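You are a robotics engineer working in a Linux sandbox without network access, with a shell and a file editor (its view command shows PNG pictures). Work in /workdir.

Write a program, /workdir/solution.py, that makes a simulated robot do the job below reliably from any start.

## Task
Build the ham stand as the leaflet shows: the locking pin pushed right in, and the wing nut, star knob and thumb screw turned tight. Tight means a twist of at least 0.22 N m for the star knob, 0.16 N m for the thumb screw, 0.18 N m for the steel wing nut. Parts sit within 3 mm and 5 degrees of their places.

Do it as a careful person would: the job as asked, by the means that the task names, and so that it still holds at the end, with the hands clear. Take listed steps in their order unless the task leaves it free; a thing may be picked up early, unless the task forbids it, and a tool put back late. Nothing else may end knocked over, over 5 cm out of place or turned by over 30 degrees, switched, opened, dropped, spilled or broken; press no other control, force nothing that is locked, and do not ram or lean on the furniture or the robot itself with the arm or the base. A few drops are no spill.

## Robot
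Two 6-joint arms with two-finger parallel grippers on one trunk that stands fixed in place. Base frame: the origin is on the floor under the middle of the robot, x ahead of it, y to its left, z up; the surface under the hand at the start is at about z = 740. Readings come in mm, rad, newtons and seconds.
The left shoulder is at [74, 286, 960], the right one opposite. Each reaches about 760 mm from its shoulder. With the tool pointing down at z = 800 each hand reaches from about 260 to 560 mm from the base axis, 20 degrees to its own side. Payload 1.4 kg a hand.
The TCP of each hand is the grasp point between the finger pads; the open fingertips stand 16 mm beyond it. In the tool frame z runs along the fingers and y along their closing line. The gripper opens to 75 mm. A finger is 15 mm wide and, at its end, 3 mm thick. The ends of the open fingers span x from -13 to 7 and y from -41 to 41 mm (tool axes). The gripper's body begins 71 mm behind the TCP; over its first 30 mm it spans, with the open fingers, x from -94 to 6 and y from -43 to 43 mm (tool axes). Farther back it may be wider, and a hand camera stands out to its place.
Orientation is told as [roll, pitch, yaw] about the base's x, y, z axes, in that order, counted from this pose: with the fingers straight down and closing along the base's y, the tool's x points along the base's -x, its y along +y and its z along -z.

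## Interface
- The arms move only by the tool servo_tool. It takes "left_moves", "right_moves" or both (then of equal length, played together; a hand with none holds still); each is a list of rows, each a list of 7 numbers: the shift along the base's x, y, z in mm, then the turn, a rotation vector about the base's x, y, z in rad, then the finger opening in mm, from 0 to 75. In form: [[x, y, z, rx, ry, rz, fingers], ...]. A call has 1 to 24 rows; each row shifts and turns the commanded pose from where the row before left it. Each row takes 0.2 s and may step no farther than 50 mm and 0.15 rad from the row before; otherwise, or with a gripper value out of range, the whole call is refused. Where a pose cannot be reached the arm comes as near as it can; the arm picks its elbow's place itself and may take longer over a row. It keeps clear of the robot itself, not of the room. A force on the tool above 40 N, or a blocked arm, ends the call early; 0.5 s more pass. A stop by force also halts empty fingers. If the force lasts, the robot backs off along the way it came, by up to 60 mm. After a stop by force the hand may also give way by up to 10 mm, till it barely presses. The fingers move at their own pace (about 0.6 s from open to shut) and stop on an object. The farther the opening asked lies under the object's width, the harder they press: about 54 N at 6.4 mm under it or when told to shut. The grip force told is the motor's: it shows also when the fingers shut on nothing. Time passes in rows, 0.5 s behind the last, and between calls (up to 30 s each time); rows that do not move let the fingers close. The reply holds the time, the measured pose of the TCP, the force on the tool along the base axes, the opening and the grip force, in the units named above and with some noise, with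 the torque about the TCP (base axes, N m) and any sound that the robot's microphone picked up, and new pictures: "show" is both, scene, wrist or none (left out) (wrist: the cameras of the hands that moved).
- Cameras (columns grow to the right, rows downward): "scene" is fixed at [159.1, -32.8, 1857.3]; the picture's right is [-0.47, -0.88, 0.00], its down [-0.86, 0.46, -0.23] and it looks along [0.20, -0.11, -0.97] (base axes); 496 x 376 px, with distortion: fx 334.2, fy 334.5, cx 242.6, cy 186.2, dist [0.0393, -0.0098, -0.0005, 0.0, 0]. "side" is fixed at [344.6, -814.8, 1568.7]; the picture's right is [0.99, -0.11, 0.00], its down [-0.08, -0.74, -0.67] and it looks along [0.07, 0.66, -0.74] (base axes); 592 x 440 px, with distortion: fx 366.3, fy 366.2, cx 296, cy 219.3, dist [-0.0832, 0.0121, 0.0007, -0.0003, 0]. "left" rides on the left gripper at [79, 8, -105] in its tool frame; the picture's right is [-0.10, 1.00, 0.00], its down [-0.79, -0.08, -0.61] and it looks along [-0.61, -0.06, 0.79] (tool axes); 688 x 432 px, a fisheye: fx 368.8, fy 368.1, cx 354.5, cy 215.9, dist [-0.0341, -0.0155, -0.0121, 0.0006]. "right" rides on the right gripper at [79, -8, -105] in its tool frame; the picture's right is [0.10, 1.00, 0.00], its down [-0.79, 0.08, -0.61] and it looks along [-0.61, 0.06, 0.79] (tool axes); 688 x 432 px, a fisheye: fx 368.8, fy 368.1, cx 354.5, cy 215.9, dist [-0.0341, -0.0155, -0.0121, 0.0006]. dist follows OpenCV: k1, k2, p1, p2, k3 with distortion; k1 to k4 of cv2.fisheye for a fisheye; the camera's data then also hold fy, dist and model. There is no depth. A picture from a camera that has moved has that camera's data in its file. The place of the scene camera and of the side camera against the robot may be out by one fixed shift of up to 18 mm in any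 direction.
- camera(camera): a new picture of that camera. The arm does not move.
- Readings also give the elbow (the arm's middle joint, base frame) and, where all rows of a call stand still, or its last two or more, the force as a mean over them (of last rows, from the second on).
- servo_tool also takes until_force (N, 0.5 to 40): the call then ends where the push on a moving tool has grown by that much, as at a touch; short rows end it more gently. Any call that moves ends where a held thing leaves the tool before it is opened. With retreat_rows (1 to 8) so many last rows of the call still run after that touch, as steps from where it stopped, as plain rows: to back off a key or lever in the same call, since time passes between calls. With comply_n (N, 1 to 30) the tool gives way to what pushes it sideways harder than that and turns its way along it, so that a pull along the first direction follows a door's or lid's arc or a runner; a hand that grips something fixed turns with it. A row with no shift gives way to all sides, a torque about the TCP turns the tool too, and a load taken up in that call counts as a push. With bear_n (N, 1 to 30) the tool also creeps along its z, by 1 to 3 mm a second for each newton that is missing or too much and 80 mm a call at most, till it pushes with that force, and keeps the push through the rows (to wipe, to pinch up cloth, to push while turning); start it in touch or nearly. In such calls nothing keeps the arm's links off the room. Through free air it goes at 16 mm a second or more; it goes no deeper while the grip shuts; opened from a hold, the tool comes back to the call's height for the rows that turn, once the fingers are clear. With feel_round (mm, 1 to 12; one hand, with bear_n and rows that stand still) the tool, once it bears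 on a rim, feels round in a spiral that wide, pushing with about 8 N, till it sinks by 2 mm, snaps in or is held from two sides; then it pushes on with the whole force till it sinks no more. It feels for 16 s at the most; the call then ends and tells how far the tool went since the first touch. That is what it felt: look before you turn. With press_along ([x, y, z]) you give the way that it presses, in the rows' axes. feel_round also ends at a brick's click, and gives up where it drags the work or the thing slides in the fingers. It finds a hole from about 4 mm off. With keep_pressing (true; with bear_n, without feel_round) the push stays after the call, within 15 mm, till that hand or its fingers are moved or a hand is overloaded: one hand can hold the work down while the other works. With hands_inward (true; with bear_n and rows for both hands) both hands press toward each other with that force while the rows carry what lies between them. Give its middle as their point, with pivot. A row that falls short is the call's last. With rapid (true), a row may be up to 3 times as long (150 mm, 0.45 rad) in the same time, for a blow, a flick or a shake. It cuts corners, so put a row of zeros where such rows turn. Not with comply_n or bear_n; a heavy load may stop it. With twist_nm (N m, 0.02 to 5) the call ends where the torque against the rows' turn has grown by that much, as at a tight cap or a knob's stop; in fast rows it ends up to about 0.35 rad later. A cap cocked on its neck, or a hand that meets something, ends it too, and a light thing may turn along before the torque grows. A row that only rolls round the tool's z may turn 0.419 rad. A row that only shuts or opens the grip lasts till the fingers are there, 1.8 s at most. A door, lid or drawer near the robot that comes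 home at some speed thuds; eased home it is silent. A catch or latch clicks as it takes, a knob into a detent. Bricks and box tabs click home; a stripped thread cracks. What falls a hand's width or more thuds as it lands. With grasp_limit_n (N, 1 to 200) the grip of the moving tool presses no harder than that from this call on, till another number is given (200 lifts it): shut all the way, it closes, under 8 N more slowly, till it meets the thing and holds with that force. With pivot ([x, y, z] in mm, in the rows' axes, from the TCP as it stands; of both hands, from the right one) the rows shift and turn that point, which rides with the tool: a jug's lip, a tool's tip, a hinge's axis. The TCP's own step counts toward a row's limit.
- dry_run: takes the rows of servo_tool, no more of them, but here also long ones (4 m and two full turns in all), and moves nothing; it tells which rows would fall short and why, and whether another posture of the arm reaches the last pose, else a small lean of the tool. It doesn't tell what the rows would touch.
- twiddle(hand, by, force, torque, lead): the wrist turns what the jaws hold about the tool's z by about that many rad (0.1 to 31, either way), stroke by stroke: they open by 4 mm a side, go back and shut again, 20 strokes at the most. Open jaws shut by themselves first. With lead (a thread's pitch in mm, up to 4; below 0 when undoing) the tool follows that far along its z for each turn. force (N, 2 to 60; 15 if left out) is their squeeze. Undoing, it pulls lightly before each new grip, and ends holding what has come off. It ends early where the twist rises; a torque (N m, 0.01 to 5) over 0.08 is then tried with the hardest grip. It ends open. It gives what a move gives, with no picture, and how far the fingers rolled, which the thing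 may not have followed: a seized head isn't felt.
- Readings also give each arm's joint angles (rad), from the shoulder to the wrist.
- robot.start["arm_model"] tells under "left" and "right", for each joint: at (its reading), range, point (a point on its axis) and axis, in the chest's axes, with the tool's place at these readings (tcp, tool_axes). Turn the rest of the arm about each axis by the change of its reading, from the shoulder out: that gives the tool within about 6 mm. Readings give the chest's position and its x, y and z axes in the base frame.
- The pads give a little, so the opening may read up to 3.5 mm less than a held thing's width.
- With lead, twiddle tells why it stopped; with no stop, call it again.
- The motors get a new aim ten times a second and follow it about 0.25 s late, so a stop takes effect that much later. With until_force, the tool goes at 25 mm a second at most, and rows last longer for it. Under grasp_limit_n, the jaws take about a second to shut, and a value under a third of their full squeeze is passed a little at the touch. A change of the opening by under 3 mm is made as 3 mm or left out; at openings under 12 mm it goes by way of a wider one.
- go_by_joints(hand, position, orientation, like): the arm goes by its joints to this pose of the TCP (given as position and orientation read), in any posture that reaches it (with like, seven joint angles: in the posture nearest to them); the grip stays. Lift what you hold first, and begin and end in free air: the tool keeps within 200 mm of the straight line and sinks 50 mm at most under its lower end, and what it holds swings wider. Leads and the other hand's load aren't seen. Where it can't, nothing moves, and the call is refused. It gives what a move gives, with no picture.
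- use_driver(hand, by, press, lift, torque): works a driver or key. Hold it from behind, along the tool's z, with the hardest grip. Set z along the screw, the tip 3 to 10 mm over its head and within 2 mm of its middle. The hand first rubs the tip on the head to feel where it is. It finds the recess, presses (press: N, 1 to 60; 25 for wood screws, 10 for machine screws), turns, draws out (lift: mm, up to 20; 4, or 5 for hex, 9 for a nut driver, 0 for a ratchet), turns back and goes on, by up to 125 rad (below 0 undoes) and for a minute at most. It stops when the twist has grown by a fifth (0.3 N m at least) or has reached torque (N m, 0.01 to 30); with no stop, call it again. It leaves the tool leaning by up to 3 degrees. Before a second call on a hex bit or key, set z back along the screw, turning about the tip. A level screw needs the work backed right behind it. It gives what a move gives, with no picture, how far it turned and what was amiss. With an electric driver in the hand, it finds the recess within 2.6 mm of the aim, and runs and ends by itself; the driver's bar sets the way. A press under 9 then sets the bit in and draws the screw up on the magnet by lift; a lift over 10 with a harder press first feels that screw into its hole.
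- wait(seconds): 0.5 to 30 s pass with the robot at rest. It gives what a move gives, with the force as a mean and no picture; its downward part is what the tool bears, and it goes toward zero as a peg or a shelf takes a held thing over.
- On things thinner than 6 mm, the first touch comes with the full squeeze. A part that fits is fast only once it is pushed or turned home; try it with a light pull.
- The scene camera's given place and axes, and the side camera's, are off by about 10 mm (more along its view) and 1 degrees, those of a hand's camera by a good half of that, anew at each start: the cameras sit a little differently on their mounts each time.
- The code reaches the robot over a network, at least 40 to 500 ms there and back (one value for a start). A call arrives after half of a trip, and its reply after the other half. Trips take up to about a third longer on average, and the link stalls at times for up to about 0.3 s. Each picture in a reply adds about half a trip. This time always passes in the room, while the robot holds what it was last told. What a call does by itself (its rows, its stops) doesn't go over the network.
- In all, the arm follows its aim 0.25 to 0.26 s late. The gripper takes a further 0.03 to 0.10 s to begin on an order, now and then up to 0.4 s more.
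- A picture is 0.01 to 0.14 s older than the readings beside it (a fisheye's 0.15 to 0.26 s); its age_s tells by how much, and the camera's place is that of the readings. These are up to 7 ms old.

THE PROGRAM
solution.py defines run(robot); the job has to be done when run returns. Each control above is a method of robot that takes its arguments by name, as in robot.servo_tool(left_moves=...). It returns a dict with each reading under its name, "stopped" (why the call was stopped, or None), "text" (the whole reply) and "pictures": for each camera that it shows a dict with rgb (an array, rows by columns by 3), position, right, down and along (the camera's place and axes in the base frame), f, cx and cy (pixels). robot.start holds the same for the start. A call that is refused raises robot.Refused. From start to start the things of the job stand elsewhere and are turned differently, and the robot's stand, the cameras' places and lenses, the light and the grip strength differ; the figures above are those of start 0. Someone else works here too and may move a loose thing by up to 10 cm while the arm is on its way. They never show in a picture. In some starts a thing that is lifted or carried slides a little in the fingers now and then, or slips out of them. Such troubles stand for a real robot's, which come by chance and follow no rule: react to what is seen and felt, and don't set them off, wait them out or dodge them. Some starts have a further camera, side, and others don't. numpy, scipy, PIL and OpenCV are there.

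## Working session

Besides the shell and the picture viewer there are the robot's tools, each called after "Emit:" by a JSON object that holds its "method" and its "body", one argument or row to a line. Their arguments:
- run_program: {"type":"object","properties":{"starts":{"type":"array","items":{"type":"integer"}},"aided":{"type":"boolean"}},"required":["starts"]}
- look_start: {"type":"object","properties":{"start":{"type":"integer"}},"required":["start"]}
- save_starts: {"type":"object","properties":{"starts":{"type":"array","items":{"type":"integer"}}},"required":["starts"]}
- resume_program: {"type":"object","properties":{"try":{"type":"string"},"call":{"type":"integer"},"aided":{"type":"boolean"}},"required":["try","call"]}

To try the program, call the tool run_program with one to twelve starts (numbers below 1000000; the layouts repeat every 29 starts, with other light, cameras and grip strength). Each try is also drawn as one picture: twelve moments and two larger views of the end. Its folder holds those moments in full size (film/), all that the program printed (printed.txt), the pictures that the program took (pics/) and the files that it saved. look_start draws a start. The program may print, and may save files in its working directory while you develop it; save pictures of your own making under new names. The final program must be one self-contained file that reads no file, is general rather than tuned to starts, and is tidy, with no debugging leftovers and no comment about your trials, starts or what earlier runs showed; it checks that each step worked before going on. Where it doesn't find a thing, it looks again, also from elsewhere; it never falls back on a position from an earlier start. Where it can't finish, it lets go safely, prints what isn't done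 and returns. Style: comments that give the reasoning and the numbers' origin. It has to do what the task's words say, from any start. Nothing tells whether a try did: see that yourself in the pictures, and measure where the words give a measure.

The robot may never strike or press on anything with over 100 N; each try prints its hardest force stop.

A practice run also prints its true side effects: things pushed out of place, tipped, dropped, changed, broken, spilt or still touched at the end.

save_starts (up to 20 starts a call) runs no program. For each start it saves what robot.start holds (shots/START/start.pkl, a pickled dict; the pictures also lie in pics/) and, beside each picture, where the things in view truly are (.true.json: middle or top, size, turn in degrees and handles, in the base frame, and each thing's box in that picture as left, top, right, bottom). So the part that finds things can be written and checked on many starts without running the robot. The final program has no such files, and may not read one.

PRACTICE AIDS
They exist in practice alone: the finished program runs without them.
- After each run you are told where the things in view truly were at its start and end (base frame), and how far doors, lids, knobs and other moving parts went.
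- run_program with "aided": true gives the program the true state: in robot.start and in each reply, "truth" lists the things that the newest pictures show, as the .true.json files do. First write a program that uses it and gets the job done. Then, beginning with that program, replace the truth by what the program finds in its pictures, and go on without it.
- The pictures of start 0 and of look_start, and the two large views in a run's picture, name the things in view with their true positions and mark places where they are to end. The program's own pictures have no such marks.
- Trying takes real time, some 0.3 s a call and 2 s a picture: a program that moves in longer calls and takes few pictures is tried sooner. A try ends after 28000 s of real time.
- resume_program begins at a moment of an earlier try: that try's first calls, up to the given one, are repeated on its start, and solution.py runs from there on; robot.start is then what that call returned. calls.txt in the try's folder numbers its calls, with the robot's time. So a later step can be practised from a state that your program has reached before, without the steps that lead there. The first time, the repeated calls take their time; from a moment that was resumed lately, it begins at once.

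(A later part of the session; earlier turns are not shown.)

```bash
cd /workdir; cat src/i_hands.py src/k_threads.py src/l_job.py
```

```text
# ------------------------------------------------------------------ taking and putting

class Hands:
    """Takes, carries and sets down parts, looking before each step."""

    def __init__(self, finder):
        self.finder, self.bench = finder, finder.bench
        self.planner = Planner(self.bench)

    def go(self, arm, tool, opening=None):
        joints, room = arm.solve(tool)
        if room < 0.01:
            raise Trouble(f"the {arm.name} arm does not reach")
        self.bench.travel(arm, joints, opening)

    def watch(self, arm, *things):
        """Looks at what the hand holds and at some more things; tells whether these were in their places."""
        view = arm.look()
        if arm.held:
            self.check_grip(arm, view)
        return self.bench.scan(arm, view, things)

    def check_grip(self, arm, view):
        """A held part may have slid or swung between the pads."""
        arm.held.nudge(0.2)
        self.bench.observe(arm, view, arm.held, wary=True)

    def close_on(self, arm, thing, grasp, stages=((16, 2), (0, 1))):
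        """Comes in by stages, each a look and then a move to so far short, within so many mm."""
        if not self.bench.other(arm).held:
            self.finder.park(self.bench.other(arm))
        self.planner.tried.append((thing, arm, grasp))
        self.go(arm, thing.pose @ grasp.tool @ BACK, grasp.opening)
        for back, within in stages:
            # Steel on steel shows badly, but a part on its host is where the host is.
            if not self.watch(arm, thing) and (not isinstance(thing.parent, Thing) or thing.parent.unseen):
                raise Trouble(f"the {thing.kind.name} is not where it was")
            arm.settle(thing.pose @ grasp.tool @ pose(-back * Z), within, grasp.depth * Z)
        arm.clasp(0)
        arm.grip = grasp
        if not grasp.holds(arm.opening):
            raise Trouble(f"the grip on the {thing.kind.name} is {arm.opening} mm wide")

    def take(self, arm, thing, grasp):
        self.close_on(arm, thing, grasp)
        # The pads centre the part and square it to themselves.
        sigma = np.array([1, 0.3, 1, 0.02, 0.04, 0.02]) + grasp.skew * np.array([3, 3, 3, 0.5, 0.5, 0.5])
        thing.put(arm, arm.pose @ inv(grasp.tool), sigma, arm.pose @ pose(grasp.depth * Z))
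        arm.held = thing
        arm.friction.blur(8)
        giver = self.bench.other(arm)
        if giver.held is thing:
            arm.relax()
            self.let_go(giver)
            self.finder.park(giver)
        else:
            arm.follow(arm.line(shifted(arm.pose, LIFT), 6))
        self.watch(arm)

    def let_go(self, arm):
        """Opens the hand at ease and draws it back."""
        arm.held = None
        arm.relax()
        arm.clasp(arm.grip.opening)
        self.bench.back_off(arm)

    def set_down(self, arm, spot):
        thing, table = arm.held, self.bench.table
        local = inv(table.pose) @ spot

        def tool(height):
            return shifted(table.pose @ local, height * Z) @ inv(thing.local)
        self.go(arm, tool(LIFT[2]))
        self.watch(arm)
        arm.settle(tool(8), 1.5)
        arm.follow(arm.line(tool(-3), 2), free=False)
        thing.lay(table.pose @ local, 3, 4 / thing.model.radius)
        self.let_go(arm)
        self.watch(arm, thing)

    def put_away(self, arm):
        """Lays what a hand holds on any free spot: as it lies safely, or else as the grip allows."""
        thing = arm.held
        anyhow = [on_table(thing.model, pose(turn=turn)) for turn in Rotation.random(200, self.bench.rng).as_matrix()]
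        for ways in (None, anyhow):
            spots = np.array(list(itertools.islice(self.planner.spots(thing, ways), 1000)))
            costs = self.planner.costs(arm, thing, spots @ inv(thing.local), np.tile((arm.grip.opening, arm.opening), (len(spots), 1)), LIFT)
            if costs.min() < np.inf:
                self.set_down(arm, spots[costs.argmin()])
                return thing.lose() if ways else None
        raise Trouble(f"there is no place to put down the {thing.kind.name}")

    def bring_near(self, thing):
        """Lays a thing where it is easy to take."""
        self.finder.locate(thing)
        holds, costs = self.planner.pickings(thing)
        if costs:
            arm = min(costs, key=lambda arm: costs[arm].min())
            self.take(arm, thing, holds[costs[arm].argmin()])
            self.put_away(arm)

    def fetch(self, thing, ends):
        """Gets a thing into a hand with a grasp that does for its goal; gives that hand."""
        for _ in range(4):
            arm, grasp, where, taken = self.planner.choose(thing, ends)
            self.take(arm, thing, grasp)
            if where is None:
                return arm
            if taken:
                self.go(arm, where @ inv(thing.local))
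                self.watch(arm)
                self.take(self.bench.other(arm), thing, taken)
                return self.bench.other(arm)
            self.set_down(arm, where)
        raise Trouble(f"the {thing.kind.name} does not get into a good grip")


# ------------------------------------------------------------------ threads

class Screwing(Fitting):
    """Turns a part down its thread, stroke by stroke. Its angle counts from its host's x; it falls as the part tightens."""

    LENGTH = 6 * 2 * np.pi  # from where a thread takes to its seat; measured, and the same for all three

    def __init__(self, hands, joint):
        super().__init__(hands, joint)
        self.start, self.turned, self.tight = 0.0, 0.0, False
        self.snag = -1.0    # how far it had turned when it last resisted
        self.idle = [0.06]  # N m that the reading shows while the thread runs free

    def angle(self):
        return heading((inv(self.host.pose) @ self.thing.pose)[:3, 0])

    def after(self, turn):
        """The part's pose after so much more of a turn."""
        return self.place(self.joint.thread * max(1 - (self.turned + turn) / self.LENGTH, 0), yawed(self.angle() - turn))

    def release(self):
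        super().release()
        self.start, self.turned, self.tight, self.snag = self.angle(), 0.0, False, -1.0

    def guesses(self):
        half = np.pi / len(self.joint.kind.same)
        return [self.after(0) @ yawed(turn) for turn in np.arange(-half, half - 0.1, 15 * DEG)]

    def stands(self):
        return super().stands() if self.turned < 2 * np.pi else self.inspect() or True  # a turn on, it can't fall off

    def check(self):
        """The count of turns tells that it is tight on its seat and not jammed on its way; else the pictures must."""
        return self.tight and (self.turned > self.LENGTH - 1 or super().check())

    def options(self, arm, depth):
        """Grips on the part's widest level, from above or aside, as (worth, run, arm, grasp); run is how far each can turn it.

        Worth more are the hand of the last stroke, upright fingers, and a paddle's faces rather than
        its edges, off which the pads slide at 0.4 to 0.6 N m.
        """
        planner, level = self.hands.planner, self.joint.kind.pinches[0][0][2]
        holds = [grasp for grasp in grasps(self.joint.kind)
                 if grasp.depth == depth and grasp.tool[2, 2] < 0.01 and abs(apply(grasp.tool, depth * Z)[2] - level) < 1]
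        runs = np.full(len(holds), -np.inf)
        for turn in np.arange(0, np.clip(self.LENGTH + 0.7 - self.turned, 0.7, 3.3), 0.1):
            going = (runs > turn - 0.15) | (turn == 0)
            runs[planner.table(arm, self.thing, holds, [self.after(turn)], 0 * Z, going)[0] < 3] = turn
        return [(run - 0.5 * grasp.tool[2, 2] - cost - 0.15 * (grasp.width > 10) + 0.4 * (arm is self.arm), run, arm, grasp)
                for grasp, run, cost in zip(holds, runs, planner.wear(self.thing, arm, holds)) if run > 0.15]

    def twist(self):
        """By how many N m the part resists more than a free thread does."""
        arm = self.arm
        return (arm.torque + np.cross(arm.pose[:3, 3] - self.thing.pose[:3, 3], arm.force) / 1000) @ self.out - np.median(self.idle)

    def grip(self):
        """Takes hold for the longest stroke and gives its length; nearer the fingertips only where room is short."""
        options = []
        for depth, arm in itertools.product((5, 9, 12), self.bench.arms):
            if depth == 5 or max((option[1] for option in options), default=0) < 5 / depth:
                options += self.options(arm, depth)
        if not options:
            raise Trouble(f"no hand can turn the {self.joint.kind.name}")
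        _, run, self.arm, grasp = max(options, key=lambda option: option[0])
        self.hands.close_on(self.arm, self.thing, grasp, ((0, 1.3),))
        self.hands.planner.tried.pop()  # only grips that have failed are shunned
        self.turned += wrap(self.start - self.turned - self.angle())
        note('stroke', self.arm.name, round(run / DEG), 'lean', round(np.arccos(-grasp.tool[2, 2]) / DEG), 'op', self.arm.opening, round(self.turned / 2 / np.pi, 2), np.round(self.offset(), 1), end='')
        return run

    def stroke(self):
        """Turns the part as far as one grip goes, or until it is tight."""
        run = self.grip()
        arm, grip, asked, got = self.arm, inv(self.after(0)) @ self.arm.pose, 0.0, 0.0
        # The grip as it has come out must leave room to draw back, too.
        turns = np.arange(0.15, run, 0.05)
        run = turns[arm.solve(np.array([self.after(turn) @ grip @ BACK for turn in turns]))[1] < 0.01].min(initial=run)
        while asked < run - 0.02 and not self.tight:
            # On its seat the twist grows by 0.7 to 1.4 N m a rad, so the steps there are short.
            past = self.turned - self.snag
            step = 0.04 if past < 0.1 else 0.12 if past < 0.5 else max(self.LENGTH - 0.8 - self.turned, 0.12)
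            turns = np.linspace(asked, min(asked + step, run), int(min(step, run) / 0.09) + 3)[1:]
            path, asked = arm.through([self.after(turn - got) @ grip for turn in turns]), turns[-1]
            stopped = arm.follow(path, free=False, twist_nm=0.3)
            turn = -heading((inv(self.after(0)) @ arm.pose @ inv(grip))[:3, 0])
            self.thing.put(self.host, self.after(turn), [0.05, 0.05, 0.1, 0.002, 0.002, 0.08])
            self.turned, got = self.turned + turn, got + turn
            if stopped or self.twist() > 0.1:
                self.snag = self.turned
            elif step > 0.5:
                self.idle.append(self.twist() + np.median(self.idle))
            note(f' {self.twist():.2f}', end='')
            if not arm.grip.holds(arm.opening):
                raise Trouble(f"the pads have slid off the {self.joint.kind.name}")
            # Two readings in a row must pass the mark by three times their noise.
            if self.twist() > self.joint.tight + 0.08:
                arm.clasp(0)
                self.tight = self.twist() > self.joint.tight + 0.07
            if stopped or len(path) < len(turns):
                break
        note('', arm.opening, 'TIGHT' * bool(self.tight))
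        self.hands.let_go(arm)
        self.host.jolt()

    def finish(self):
        self.helper, self.tight = None, False
        for _ in range(120):
            if not self.tight and self.turned < 1.5 * self.LENGTH:
                self.stroke()


# ------------------------------------------------------------------ the job

# In the leaflet's order.
STEPS = [(Fitting, Joint(REST, BOARD, (-150, 0, 24), 18, tip=(82, 0, 0))),
         (Screwing, Joint(NUT, BOARD, (-68, 0, 27), 15, thread=6, tight=0.18)),
         (Fitting, Joint(POST, BOARD, (150, 0, 24), 40)),
         (Pinning, Joint(PIN, BOARD, (150, -34.8, 44.5), 60.3, -Y, tip=(0, 60.3, 0), leave=37)),
         (Fitting, Joint(ARM, POST, (0, 0, 150), 19.5, hover=45)),
         (Screwing, Joint(KNOB, POST, (0, 0, 170), 15, thread=7.5, tight=0.22)),
         (Fitting, Joint(RING, ARM, (-80, 0, 20), 18, tip=(0, 0, -18))),
         (Screwing, Joint(SCREW, RING, (0, 0, 48), 38, thread=7.5, tight=0.16))]


class Job:
    TRIES = 7

    def __init__(self, robot):
        self.bench = Bench(robot)
        self.finder = Finder(self.bench)
        self.hands, self.done = Hands(self.finder), 0
        self.steps = {joint.kind: way(self.hands, joint) for way, joint in STEPS}

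    def clear(self):
        """Empties both hands, without dropping anything, and takes them away."""
        for arm in sorted(self.bench.arms, key=lambda arm: bool(arm.held)):
            if arm.held:
                self.steps[arm.held.kind].withdraw(arm)
                self.hands.put_away(arm)
            elif arm.order == 0 and arm.opening > 0.5 and arm.grip:
                self.hands.let_go(arm)
            self.finder.park(arm)

    def persist(self, action):
        """Tries an action till it works. Whatever went wrong may also have moved the stand or lifted the ring out."""
        for attempt in range(self.TRIES):
            try:
                if attempt:
                    self.clear()
                    if not self.bench.things[BOARD].lost:
                        self.finder.locate(self.bench.things[BOARD])
                    if STEPS[self.done % len(STEPS)][1].host is RING:
                        self.steps[RING].attempt()
                return action()
            except (Trouble, ValueError, self.bench.left.robot.Refused) as error:
                troubled(error)
                print(f"A step has failed: {error}.")
        raise Trouble(f"{self.TRIES} attempts in a row have failed")

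    def prepare(self):
        """Brings near what would be hard to reach behind the stand by the time it is needed."""
        def effort(thing):
            holds, costs = self.hands.planner.pickings(thing)
            return min((row.min() + 10 * holds[0].skew for row in costs.values()), default=np.inf)

        steps = list(self.steps.values())
        for index, step in enumerate(steps):
            if not step.thing.lost:
                with contextlib.ExitStack() as stand:
                    for earlier in steps[:index]:
                        stand.enter_context(earlier.thing.suppose(earlier.host, earlier.joint.seat))
                    later = effort(step.thing)
                note('prepare', step.thing.kind.name, round(later, 1))
                if later > 3 and later > effort(step.thing) + 1.5:
                    self.hands.bring_near(step.thing)

    def survey(self):
        self.persist(lambda: self.finder.survey(self.finder.calibrate()))
        self.persist(self.prepare)

    def build(self):
        for step in list(self.steps.values())[self.done:]:
            mark(step, 'begin')
            self.persist(step.attempt)
            self.done += 1
        self.persist(self.steps[RING].attempt)  # it only stands in its hole, and the screw's strokes have pulled at it

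    def leave(self):
        for _ in range(3):
            with contextlib.suppress(Trouble):
                return self.clear()


def run(robot):
    job = Job(robot)
    try:
        job.survey()
        job.build()
    except Trouble as trouble:
        undone = [joint.kind.name for _, joint in STEPS[job.done:]] or [RING.name]
        print(f"Giving up: {trouble}. Not in place: {', '.join(undone)}.")
    finally:
        job.leave()
```

```bash
cd /workdir; cat src/j_fitting.py
```

```text
# ------------------------------------------------------------------ fitting

class Joint:
    """Where a part belongs on its host.

    seat is its pose there, out the way out and tip the point of it that meets
    the host first. Heights count from the seat: at hover it is clear of the host,
    at stroke it meets the hole's mouth, from leave on it stays by itself and
    at thread it slides no farther. tight is the twist that a thread needs.
    """

    def __init__(self, kind, host, seat, stroke, out=Z, tip=(0, 0, 0), hover=0, leave=0, thread=0, tight=0):
        self.kind, self.host, self.seat, self.out, self.tip = kind, host, pose(seat), out, np.array(tip)
        self.hover, self.stroke, self.leave, self.thread = max(hover, stroke + 12), stroke, max(leave, thread), thread
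        self.tight = tight


class Fitting:
    """Puts one part onto its host."""

    def __init__(self, hands, joint):
        self.hands, self.finder, self.bench, self.joint = hands, hands.finder, hands.bench, joint
        self.thing, self.host = self.bench.add(joint.kind), self.bench.add(joint.host)
        self.arm, self.helper, self.turn = None, None, np.eye(4)

    @property
    def out(self):
        return self.host.pose[:3, :3] @ self.joint.out

    def place(self, height, turn=None):
        return self.host.pose @ shifted(self.joint.seat, height * self.joint.out) @ (self.turn if turn is None else turn)

    def tool(self, height):
        return self.place(height) @ inv(self.thing.local)

    def offset(self):
        """How far the part's tip is out of its seat, and how far aside."""
        miss = apply(self.thing.pose, self.joint.tip) - apply(self.place(0), self.joint.tip)
        return miss @ self.out, norm(np.cross(miss, self.out))

    def tables(self):
        """Each arm's costs of fitting the part, for each of its like turns and each grasp."""
        joint, holds, out = self.joint, grasps(self.joint.kind), {}
        tools = np.array([[self.place(joint.stroke, turn) @ grasp.tool for grasp in holds] for turn in joint.kind.same])
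        for arm in self.bench.arms:
            # A camera behind the hole's mouth is of little help, and one straight over it sees no height.
            facing = unit((tools @ arm.camera.local)[..., :3, 3] - apply(self.place(joint.stroke), joint.tip)) @ self.out
            # The part may sit some mm off in the grip. A grip that has to leave it half way costs 4 more.
            out[arm] = np.interp(facing, (0, 0.4, 0.82, 1), (5, 0, 0, 1.5)) + np.min([
                4 * (lowest > joint.thread) + self.hands.planner.table(
                    arm, self.thing, holds, [self.place(lowest, turn) for turn in joint.kind.same], self.out * (joint.hover - lowest))
                for lowest in {max(height - 4, 0) for height in (joint.thread, joint.leave)}], axis=0)
        return out

    def bring(self):
        """Fetches the part and holds it over its place."""
        if self.thing.parent is not self.host:
            self.finder.locate(self.thing)
        joint, tables = self.joint, self.tables()
        if min(costs.min() for costs in tables.values()) == np.inf:
            raise Trouble(f"no hand reaches the place of the {joint.kind.name}")
        self.arm = self.hands.fetch(self.thing, {arm: costs.min(axis=0) for arm, costs in tables.items()})
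        self.helper = None
        self.turn = joint.kind.same[tables[self.arm][:, grasps(joint.kind).index(self.arm.grip)].argmin()]
        self.hands.go(self.arm, self.tool(joint.hover))

    def call_helper(self):
        """The other hand's camera looks on from the side; if it did already, from a new one."""
        helper, joint, skin = self.bench.other(self.arm), self.joint, self.joint.kind.skin
        points = apply(self.place(joint.stroke + 5), skin[np.linalg.norm(skin - joint.tip, axis=1) < 30])
        used = [arm.camera.pose[:3, 3] for arm in filter(None, (self.arm, self.helper))]
        others = None, self.arm.solve(self.tool(joint.thread))[0]
        cost, joints = self.finder.viewpoints(helper, points, used, 30 * DEG, (self.thing,), others)
        note('helper cost', cost)
        self.helper = None
        if joints is not None:
            with contextlib.suppress(Trouble):
                self.bench.travel(helper, joints, 0)
                self.helper = helper

    def watch(self):
        """Both cameras look at the part and its host."""
        for arm in filter(None, (self.arm, self.helper)):
            self.hands.watch(arm, self.host, *[self.thing] * (arm.held is None))

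    @property
    def tip(self):
        return apply(self.thing.local, self.joint.tip)

    def aim(self, gap, within, aside=0):
        self.arm.settle(shifted(self.tool(self.joint.stroke + gap), aside * np.ones(3)), within, self.tip, self.out)

    def slide(self, distance):
        """Moves the part straight out by so many mm, or in."""
        self.arm.follow(self.arm.line(shifted(self.arm.pose, distance * self.out), 1.5), free=False)

    def probe(self, radius, sweep):
        """Sets the part's tip on its host and feels about in circles, going across by sweep where the wrist alone can't."""
        arm, stroke, along = self.arm, self.joint.stroke, np.outer(self.out, self.out)
        ease = (np.eye(3) - along) @ arm.levers(self.tip) @ arm.nimble(self.tip).T @ (np.eye(3) - along)
        aside = sweep / 2 * np.linalg.eigh(ease + along)[1][:, 0]
        arm.follow(arm.line(shifted(self.tool(stroke + 4), aside), 1))  # all joints take up the way in, and show their friction
        self.aim(3, 0.8, aside)
        note('  aimed', np.round(self.offset(), 1))
        arm.follow(arm.line(shifted(self.tool(stroke - 1), aside), 1), free=False)
        note('  touch', np.round(self.offset(), 1))
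        # The arm is soft: 5 mm too far press with 1 to 2 N.
        arm.wiggle(shifted(self.tool(stroke - 1), -aside), -self.out, radius, self.tip, 5)
        note('  felt', np.round(self.offset(), 1))
        self.host.jolt()

    def enter(self):
        """Gets the part's tip onto its host."""
        for attempt, sweep in enumerate((0, 5, -5, 0, 7, -7, 0, 9, -9)):
            self.aim(8, 2)
            if not sweep:
                self.call_helper()
            self.watch()
            if self.host.unseen > 3:
                raise Trouble(f"the {self.joint.host.name} is not where it was")
            self.probe(2 + 0.2 * attempt, sweep)
            for _ in range(2):
                self.slide(-5)
                self.watch()
                height, aside = self.offset()
                depth = self.joint.stroke - height
                note('enter', attempt, round(depth, 1), round(aside, 1), tr_note(self))
                if depth > max(aside, 3) and aside < 4.5:
                    return
                if depth < 2 or aside > 4.5:
                    break
            self.slide(depth + 8)
        raise Trouble(f"the {self.joint.kind.name} does not go on")

    def lowest(self):
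        """How far in the hand can lead the part, the way it has come to hold it."""
        grip, heights = self.arm.grip, np.linspace(self.joint.leave, self.joint.thread, 20)
        costs = self.hands.planner.costs(self.arm, self.thing, np.array([self.tool(height) for height in heights]),
                                         np.tile((grip.opening, grip.width), (20, 1)), 0 * Z)
        return heights[np.minimum.accumulate(costs < np.inf)].min(initial=self.joint.leave)

    def sink(self):
        """Leads the part on to its seat, backing off a little where it catches."""
        caught, lowest = 0, self.lowest()
        # In the grip the pictures may be some mm out, and the last quarter of the way it goes by itself.
        enough = lowest + max(3.7, (self.joint.stroke - lowest) / 4)
        while caught < (2 if self.offset()[0] < enough else 5):
            height = self.offset()[0]
            aim = max(height - 12, lowest - 4)
            if caught:
                self.slide(2)
            self.arm.wiggle(self.tool(aim), -self.out, 1 + 0.5 * caught, self.tip)
            self.host.jolt()
            if aim < lowest or self.offset()[0] > aim + 4:
                self.watch()
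                note('sink', caught, np.round(self.offset(), 1), 'lowest', lowest, tr_note(self))
                if self.offset()[0] < lowest + 2.2:
                    return
                caught += self.offset()[0] > height - 2
        if self.offset()[0] > enough:
            raise Trouble(f"the {self.joint.kind.name} does not go home")

    def release(self):
        self.arm.relax()
        height = np.clip(self.offset()[0], self.joint.thread, self.joint.leave)
        self.turn = np.eye(4)  # all its like turns are the same thing, and its own riders count from this one
        self.thing.put(self.host, self.place(height), [0.4, 0.4, 0.4, 0.008, 0.008, 0.008])
        self.hands.let_go(self.arm)
        self.watch()

    def fit(self):
        self.bring()
        mark(self, 'hover')
        self.enter()
        self.sink()
        self.release()
        mark(self, 'placed')

    def finish(self):
        """A part that has caught on its way is taken off and put on anew."""
        if not self.home():
            self.fit()

    def home(self):
        return self.offset()[0] < 2.5

    def guesses(self):
        """Poses at which the part may stand on its host."""
        return [self.thing.pose] + [self.place(height) for height in np.arange(0, self.joint.stroke, 5)]

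    def inspect(self):
        """Measures in close looks how the part stands on its host; tells whether two of them show it there."""
        thing, shots, sigma = self.thing, [], [0.5, 0.5, 1.5, 0.015, 0.015, 2 / self.thing.model.radius]
        for _ in range(3):
            shots += self.finder.close_looks(apply(thing.pose, self.joint.kind.skin), 2, (thing,), 35 * DEG, shots)

            def fits(where):
                thing.put(self.host, where, sigma if self.joint.out[2] else np.array(sigma)[[0, 2, 1, 3, 5, 4]])
                for shot in shots[-2:]:
                    with shot.revisit():
                        yield self.bench.fit(shot.arm, shot.view, thing).evidence
            list(fits(max(self.guesses(), key=lambda where: sum(fits(where)))))
            count = 0
            for shot in shots:
                with shot.revisit():
                    count += self.bench.observe(shot.arm, shot.view, thing, 0.2 if thing.kind is NUT else None)
            note('inspect', thing.kind.name, count, len(shots), np.round(self.offset(), 1), tr_note(self))
            if count > 1:
                return True
        return False

    def stands(self):
        """Whether the part is on its host at all."""
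        if self.thing.parent is self.host and not self.inspect():
            self.thing.lose()
        return self.thing.parent is self.host

    def check(self):
        return self.stands() and self.home()

    def attempt(self):
        """Does what is still to be done of this step."""
        if self.check():
            return
        if not self.stands():
            self.fit()
        self.finish()
        if not self.check():
            raise Trouble(f"the {self.joint.kind.name} is not home")

    def withdraw(self, arm):
        """Draws the part off its host, if it is partly on."""
        height, aside = self.offset()
        if aside < 10 and height < self.joint.hover:
            self.arm = arm
            self.slide(self.joint.hover - height)


class Pinning(Fitting):
    """The pin goes in level, beside the upright. Where no grip can follow it all the way, the fingertips push it home."""

    PIVOT = np.array([-180, 0, 0])
    angle = 0.0  # how far the stand has been swung

    def swung(self, angle):
        """The board's pose with its socket drawn aside; it turns about its far feet."""
        return turned(self.host.pose, apply(self.host.pose, self.PIVOT), angle * Z)

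    def handle(self, angle):
        """The cost, the arm and the grasp of swinging the stand by its upright, taken low so that it does not tip."""
        post, planner = self.bench.things[POST], self.hands.planner
        holds = [grasp for grasp in grasps(POST) if grasp.depth == 5 and apply(grasp.tool, 5 * Z)[2] < 70]
        costs = {arm: planner.wear(post, arm, holds) for arm in self.bench.arms}
        loose = [other for other in self.bench.things.values() if other.parent is self.bench.table and other is not self.host]
        for where in [self.swung(share * angle) for share in np.linspace(0, 1, 4)]:
            skin = apply(where, BOARD.skin)
            gap = min(other.model.distance(apply(inv(other.pose), skin)).min() for other in loose)
            if angle * self.angle >= 0 and min(gap - 5, -self.bench.top.distance(skin).max()) < 0:  # the way back is free
                return np.inf, None, None
            with self.host.suppose(None, where):
                for arm, row in costs.items():
                    row += planner.table(arm, post, holds, [post.pose], 0 * Z, row < np.inf)[0] / 4
        arm = min(costs, key=lambda arm: costs[arm].min())
        return costs[arm].min(), arm, holds[costs[arm].argmin()]

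    def swing(self, angle):
        cost, arm, grasp = self.handle(angle)
        if cost == np.inf:
            raise Trouble("the stand can't be turned")
        self.hands.close_on(arm, self.bench.things[POST], grasp)
        pivot, start, got, force = apply(self.host.pose, self.PIVOT), arm.pose, 0.0, 2.5
        # The stand slides under 3 to 4 N; the push grows until it does.
        while (angle - got) * np.sign(angle) > 0.015 and force < 10:
            step, before = np.clip(angle - got, -0.07, 0.07), got
            way = np.sign(angle) * unit(np.cross(Z, arm.pose[:3, 3] - pivot))
            stopped = arm.follow(arm.line(turned(start, pivot, (got + step) * Z), 2.5), free=False, lead=arm.strain(force * way, 5 * Z))
            got = wrap(heading(arm.pose[:3, 3] - pivot) - heading(start[:3, 3] - pivot))
            force += 10 if stopped else (got - before) / step < 0.5
            note('  swing', round(got / DEG, 1), force, arm.force, tilt_err(arm.pose, turned(start, pivot, got * Z)))
        self.host.lay(self.swung(got), 4, 0.03)
        self.angle += got
        self.hands.let_go(arm)
        self.finder.locate(self.host)

    def bring(self):
        """Where no hand gets at the cross hole well, the stand is first turned a little."""
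        options = []
        for angle in np.array([0, 8, -8, 14, -14, 20, -20, 27, -27, 34, -34, 42, -42]) * DEG:
            cost = bool(angle) * 1.5 + abs(angle) * 2.5
            if cost < min(options, default=(np.inf,))[0] - 1 and (not angle or self.handle(angle)[0] < np.inf):
                with self.host.suppose(None, self.swung(angle)):
                    options.append((cost + min(costs.min() for costs in self.tables().values()), abs(angle), angle))
        note('swing options', [(round(c, 1), round(a / DEG)) for c, _, a in options])
        if min(options)[2]:
            self.swing(min(options)[2])
        super().bring()

    def attempt(self):
        super().attempt()
        while abs(self.angle) > 0.1:
            self.swing(-np.clip(self.angle, -0.4, 0.4))

    def guesses(self):
        return [self.thing.pose] + [self.place(height, lying(Y, roll)) for height in np.arange(0, 45, 5) for roll in (0, 30, -30)]

    def finish(self):
        for _ in range(3):
            if not super().home():
                self.push()

    def push(self):
        height, square = self.offset()[0], np.eye(4)
        options = [(cost + poke.cost, arm, poke) for arm in self.bench.arms for poke, cost in zip(
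            pokes(), self.hands.planner.table(arm, self.thing, pokes(), [self.place(0, square)], self.out * (height + 15))[0])]
        cost, arm, poke = min(options, key=lambda option: option[0])
        if cost == np.inf:
            raise Trouble("no finger reaches the locking pin")
        if arm is not self.arm:
            self.finder.park(self.bench.other(arm))
            self.arm, self.helper = arm, None

        def tool(height):
            return self.place(height, square) @ poke.tool

        def tip():
            return (apply(arm.pose, 16 * Z) - apply(tool(0), 16 * Z)) @ self.out
        self.hands.go(arm, tool(height + 15), 0)
        self.watch()
        arm.settle(tool(self.offset()[0] + 6), 1, 16 * Z, self.out)
        for _ in range(8):
            # The pin slides under 2 N; from 6 N on the whole stand does.
            before = tip()
            arm.follow(arm.line(tool(max(before - 12, -3)), 2), free=False, lead=arm.strain(-2 * self.out))
            note('  push', round(before, 1), round(tip(), 1), arm.force)
            if tip() < -1 or before - tip() < 0.5:
                break
        self.thing.local = shifted(self.thing.local, self.joint.out * (np.clip(tip(), 0, height) - self.offset()[0]))
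        self.thing.blur([0.1, 2, 0.1, 0.003, 0.2, 0.003])
        self.host.blur([1, 3, 0, 0, 0, 0.015])
        arm.follow(arm.line(tool(tip() + 15), 3))
        self.watch()
```

```bash
cd /workdir; cat dev/fake.py; cat dev/full.py; cat dev/build.sh; cat dev/rec.py; cat dev/env.py; cat dev/ed.py
```

```text
# the whole plan on a perfect kinematic robot with perfect sight:  fake.py [short] starts
import env
from env import *
from p1 import scene
from multiprocessing import Pool
class Fake:
    class Refused(Exception): pass
    def __init__(s,J):
        s.J=J;s.P={a.name:forward(a.side,a.motors)[0] for a in J.bench.arms};s.op={'left':75,'right':75};s.log=[];s.truth={};s.t0=time.time();s.base=0
    def save(s,*a): pass
    def reply(s):
        r={'stopped':None};s.log.append(0)
        for a in s.J.bench.arms:
            h=a.name;P=s.P[h];q=inverse(a.side,P)[0];q=q-a.sag(q);P=forward(a.side,q)[0]
            r[h+'_position']=P[:3,3];r[h+'_orientation']=Rotation.from_matrix(P[:3,:3]@TOOL_DOWN).as_euler('xyz');r[h+'_joint angles']=np.insert(q,2,0)
            w=s.J.hands.planner.tried[-1][2].width if getattr(a,'closing',0) else 0
            if s.op[h]==0 and a.opening>1 and s.clasping==h: w=s.width;s.w[h]=w
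            r[h+'_opening']=s.op[h] if s.op[h] else s.w[h]
            if s.op[h]: s.w[h]=0
            r[h+'_ft_force']=np.zeros(3);r[h+'_torque']=np.zeros(3)
        return r
    clasping=None;w={'left':0,'right':0}
    def servo_tool(s,**k):
        for h in s.P:
            for row in k.get(h+'_moves',[]):
                assert norm(row[:3])<50 and norm(row[3:6])<.15 and 0<=row[6]<=75,row
                s.P[h]=pose(s.P[h][:3,3]+row[:3],rot(row[3:6])@s.P[h][:3,:3]);s.op[h]=row[6]
        return s.reply()
    def go_by_joints(s,hand,position,orientation,like):
        s.P[hand]=pose(position,Rotation.from_euler('xyz',orientation).as_matrix()@TOOL_DOWN);return s.reply()
    def wait(s,seconds): return s.reply()
def one(k):
    J=scene(k);B=J.bench;R=Fake(J);R.w=dict(R.w);out=[];t0=time.process_time()
    env.note=lambda *a,**kw: out.append(' '.join(map(str,a)).replace('np.float64',''))
    env.print=env.note;env.mark=lambda s,t: None
    env.troubled=lambda e: out.append('TROUBLE '+' < '.join(f'{t.name}' for t in traceback.extract_tb(e.__traceback__)[::-1]))
    Friction.IDLE=Friction.IDLE*0;Friction.PER_LOAD=Friction.PER_LOAD*0;Job.TRIES=3
    for a in B.arms: a.robot=R;a.friction=Friction(a.side);a.command=a.motors;a.look=lambda:None;a.order=a.opening=75
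    B.observe=lambda *a,**k: True;B.scan=lambda *a,**k: True
    J.finder.locate=lambda t: None
    J.finder.close_looks=lambda *a,**k: []
    oc=J.hands.close_on
    def close_on(arm,thing,grasp,*a):
        R.width=grasp.width;old=arm.clasp
        def clasp(o,**k): R.clasping=arm.name;old(o,**k);R.clasping=None
        arm.clasp=clasp
        try: oc(arm,thing,grasp,*a)
        finally: del arm.clasp
    J.hands.close_on=close_on
    for s in J.steps.values():
        s.inspect=lambda:True
        if isinstance(s,Screwing):
            s.LENGTH=2*np.pi*(1 if 'short' in sys.argv else 6);s.twist=lambda s=s:max(s.turned-s.LENGTH,0)
    try: J.persist(J.prepare);J.build();out.append('DONE');J.leave()
    except Exception as e: out.append('GAVE UP '+traceback.format_exc()[-600:])
    open(f'/tmp/fake{k}.txt','w').write('\n'.join(out))
    keep=[o for o in out if o.startswith(('leg','TROUBLE','A step','GAVE','DONE','swing opt','  push'))]
    return f'== {k} {time.process_time()-t0:.0f}s calls {len(R.log)} strokes {sum(o.startswith("stroke") for o in out)}\n  '+'; '.join(o.replace('leg ','').replace(' skew 0.0','') for o in keep)
if __name__=='__main__':
  with Pool(2,maxtasksperchild=1) as p:
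    for s in p.imap(one,[int(a) for a in sys.argv[1:] if a.isdigit()] or range(29)): builtins.print(s,flush=True)

@guarded
def run(robot):
    global JOB
    JOB=job=Job(robot);spy(job.bench,False)
    try:
        job.survey()
        if robot.truth: print(versus(job.bench,robot.truth))
        job.build();builtins.print('DONE')
    except Trouble as t: print('GIVING UP',t);builtins.print('GIVING UP',t)
    finally: job.leave()
#!/bin/bash
# build.sh main.py : dev build of solution.py
cd /workdir; cat src/*.py dev/tools.py dev/rec.py "$@" > solution.py; python -m py_compile solution.py


# ======================= dev only
class Recorder:
    base=0
    def __init__(s,robot):
        s.n={'left':itertools.count(),'right':itertools.count()};s.robot=robot;s.start=robot.start;s.Refused=robot.Refused;s.log=[('start',{},s.strip(robot.start))];s.truth={};s.take(robot.start);s.t0=time.time();s.spent=0
    def take(s,r):
        for t in r.get('truth',[]): s.truth[t['name']]=t
    def strip(s,r):
        r=dict(r);r['pictures']={k:{**v,'rgb':next(s.n[k])} for k,v in (r.get('pictures') or {}).items() if k in('left','right')};return r
    def __getattr__(s,name):
        def call(**kw):
            t=time.time();r=getattr(s.robot,name)(**kw);s.spent+=time.time()-t;s.take(r);s.log.append((name,kw,s.strip(r)));s.last=r
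            if 'out of reach' in r['text']: print(f'  [{len(s.log)-1}] SHORT',[x[-80:] for x in r['text'].splitlines() if 'out of reach' in x])
            if r.get('stopped'): print(f'  [{len(s.log)-1}] STOP',r['stopped'][:150])
            return r
        return call
    def save(s,last=True):
        pickle.dump(s.log,open('rec.pkl','wb'));pickle.dump(NOTES,open('notes.pkl','wb'))
        if last: print(f'calls {len(s.log)} pics {sum(l[0]=="camera" for l in s.log)} real {time.time()-s.t0:.0f} robot {s.spent:.0f} clock {s.log[-1][2].get("clock")}')
class EndOfLog(BaseException): pass
class Replay:
    Refused=RuntimeError
    def __init__(s,run):
        s.dir=glob.glob(f'/workdir/runs/{run}/rec.pkl')[0][:-8];s.files={k:sorted(glob.glob(f'{s.dir}/pics/*_{k}.png'),key=lambda f:int(f.split('/')[-1].split('_')[0])) for k in('left','right')}
        s.all=pickle.load(open(s.dir+'/rec.pkl','rb'));s.log=s.all[:1];s.truth={};s.start=s.undo(s.all[0][2])
    def undo(s,r):
        for t in r.get('truth',[]): s.truth[t['name']]=t
        r=dict(r);r['pictures']={k:{**v,'rgb':cv2.imread(s.files[k][v['rgb']])[...,::-1].copy() if isinstance(v['rgb'],int) else cv2.imdecode(v['rgb'],-1)} for k,v in r['pictures'].items()};return r
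    def __getattr__(s,name):
        def call(**kw):
            if len(s.log)>=len(s.all) or s.all[len(s.log)][0]!=name: print('log ends/differs at',len(s.log),name);raise EndOfLog
            s.log.append(s.all[len(s.log)]);s.last=s.undo(s.log[-1][2]);return s.last
        return call
    t0=0;base=0
    def save(s,last=True): pass
TRUE_NAMES={'board':'stand board','wing nut':'steel wing nut','holder':'pine holder'}
def versus(B,truth):
    "belief against truth after taking out the common shift and turn"
    P=[(t,truth[TRUE_NAMES.get(t.kind.name,t.kind.name)]) for t in B.things.values() if TRUE_NAMES.get(t.kind.name,t.kind.name) in truth]
    a=np.array([t.middle[0]+1j*t.middle[1] for t,_ in P]);b=np.array([u['centre'][0]+1j*u['centre'][1] for _,u in P]);w=np.array([t.kind is not LEAFLET for t,_ in P])*1.
    for _ in range(8):
        ca,cb=w@a/w.sum(),w@b/w.sum();r=w@((b-cb)*np.conj(a-ca));r/=abs(r)+1e-9;d=(a-ca)*r+cb-b;w=1/(1+abs(d)**2/4)
    return ' | '.join(f"{t.kind.name[-5:]} {e.real:.0f},{e.imag:.0f},{t.middle[2]-u['centre'][2]:.0f} {wrap((heading(t.pose[:3,0])+np.angle(r))/DEG-u['yaw'],{'star knob':60,'upright':180,'leaflet':180}.get(t.kind.name,360)):.0f}" for (t,u),e in zip(P,d))+f' n={len(B.things)}'
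NOTES=[]
def spy(B,verbose=True):
    o=Bench.fit;robot=B.left.robot
    def fit(arm,view,thing,screens=None,turn=np.eye(4)):
        f=o(B,arm,view,thing,screens,turn);m=thing.model.middle;d=norm(apply(from_twist(f.twist),m)-m)
        txt=f'{arm.name[0]}{len(robot.log)-1}:{thing.kind.name[-4:]} {f.support:.2f}/{f.count:.0f}/{f.surprise:.0f} d{d:.1f}/{norm(f.twist[3:])/DEG:.1f}'
        NOTES.append((len(robot.log)-1,arm.name,thing.kind.name,f.seen,txt,inv(arm.camera.local),arm.opening))
        if verbose: print('   ',txt)
        return f
    B.fit=fit
_vi=View.__init__
def _vi2(s,p): _vi(s,p);s.picture=p
View.__init__=_vi2
def save_shots(F,shots,truth):
    for s in shots: s.png={**s.view.picture,'rgb':cv2.imencode('.png',s.view.rgb)[1]}
    dump((F,shots,truth),'shots.pkl')
def load_shots(run,robot=None):
    F,shots,truth=load(glob.glob(f'/workdir/runs/{run}/shots.pkl')[0],robot)
    for s in shots: s.view=View({**s.png,'rgb':cv2.imdecode(s.png['rgb'],-1)})
    for t in F.bench.things.values(): t.lost,t.unseen=False,0
    F.find_table(shots)
    return F,shots,truth
def tilt_err(a,b): return np.round(np.r_[(a[:3,3]-b[:3,3]),rotvec(a[:3,:3]@b[:3,:3].T)/DEG],1)
def check(obj,tag):
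    robot=obj.bench.left.robot
    if isinstance(robot,Replay): return
    obj.ckcall=len(robot.log)-1+robot.base;dump(obj,f'ck_{tag}.pkl');print('== ck',tag,'call',obj.ckcall)
def tr(robot,kind):
    t=robot.truth.get(TRUE_NAMES.get(kind.name,kind.name));b=robot.truth['stand board']
    return t and f"{kind.name} in board {apply(inv(yawed(b['yaw']*DEG,(*b['centre'][:2],740))),t['centre']).round(1)} yaw {wrap(t['yaw']-b['yaw'],360):.0f} tilt {t['tilt']} foot {t['foot_top_z']}"
def all_kinds(): return {k.name:k for k in globals().values() if isinstance(k,Kind)}
class _P(pickle.Pickler):
    def persistent_id(s,o):
        if isinstance(o,Kind): return ('kind',o.name)
        if isinstance(o,Model):
            for k in all_kinds().values():
                if k.model is o: return ('model',k.name)
        if isinstance(o,(Recorder,Replay)): return ('robot',0)
        if isinstance(o,type) and globals().get(o.__name__) is o and o.__module__==Kind.__module__: return ('class',o.__name__)
    def reducer_override(s,o):
        c=type(o)
        if globals().get(c.__name__) is c and c.__module__==Kind.__module__ and not isinstance(o,type):
            return (object.__new__,(c,),{k:v for k,v in o.__dict__.items() if k not in('reply','fit','last','view','shots')})
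        return NotImplemented
class _U(pickle.Unpickler):
    def persistent_load(s,p):
        return {'kind':lambda:all_kinds()[p[1]],'model':lambda:all_kinds()[p[1]].model,'robot':lambda:s.robot,'class':lambda:globals()[p[1]]}[p[0]]()
def dump(obj,path):
    with open(path,'wb') as f: _P(f).dump(obj)
def load(path,robot):
    with open(path,'rb') as f:
        u=_U(f);u.robot=robot;return u.load()

import builtins,traceback
_lines=[]
def print(*a,end='\n',**k):
    if 'solution' in globals().get('__file__','') : open('log.txt','a').write(' '.join(map(str,a))+end)
    else: builtins.print(*a,end=end,**k)
def note(*a,**k): print(*a,**k)
JOB=None
def now(): return len(JOB.bench.left.robot.log)-1
def mark(step,tag):
    if JOB: print(f'[{now()}] t={time.time()-JOB.bench.left.robot.t0:.0f}',tr_note(step) if tag=='placed' else '',end=' ');check(JOB,f'{tag}{JOB.done}')
def tr_note(step):
    r=step.bench.left.robot;return tr(r,step.joint.kind) if 'stand board' in r.truth else ''
NT=itertools.count()
def troubled(e):
    print(f'[{now()}] TROUBLE',e,' < '.join(f'{t.name}' for t in traceback.extract_tb(e.__traceback__)[::-1]));check(JOB,f'trouble{next(NT)}')
    JOB.bench.left.robot.save(False)
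def resume(robot,run,tag):
    F=load(f'/workdir/runs/{run}/ck_{tag}.pkl',robot);robot.base=F.__dict__.get('ckcall',0)
    for t in F.bench.things.values(): t.__dict__.setdefault('lost',False);t.__dict__.setdefault('unseen',0)
    for a in F.bench.arms:
        if a.__dict__.pop('adrift',None) is not None: a.anchor();a.friction=Friction(a.side)
    return F
def guarded(f):
    def run(robot):
        robot=Recorder(robot)
        try: f(robot)
        except Exception as e: print(' < '.join(f'{t.name}:{t.lineno}' for t in traceback.extract_tb(e.__traceback__)[::-1]),repr(e));builtins.print('EXC',traceback.format_exc().splitlines()[-1][:100])
        finally: robot.save()
    return run
import glob,pickle,json,sys,time,os
_src=''.join(open(f).read() for f in sorted(glob.glob(os.environ.get('SRC','/workdir/src')+'/*.py')))
open('/workdir/all.py','w').write(_src);exec(compile(_src,'/workdir/all.py','exec'),globals())
exec(open('/workdir/dev/tools.py').read())
sys.path.insert(0,'/workdir/dev')
from sheet import sheet
def pics(run):
    return [l for l in pickle.load(open(glob.glob(f'/workdir/runs/{run}*/log.pkl')[0],'rb')) if l[0]=='pic']
exec(open('/workdir/dev/rec.py').read())
def sub(f,a,b):
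    f='/workdir/'+f;s=open(f).read();assert s.count(a)==1,(f,a,s.count(a));open(f,'w').write(s.replace(a,b))
```

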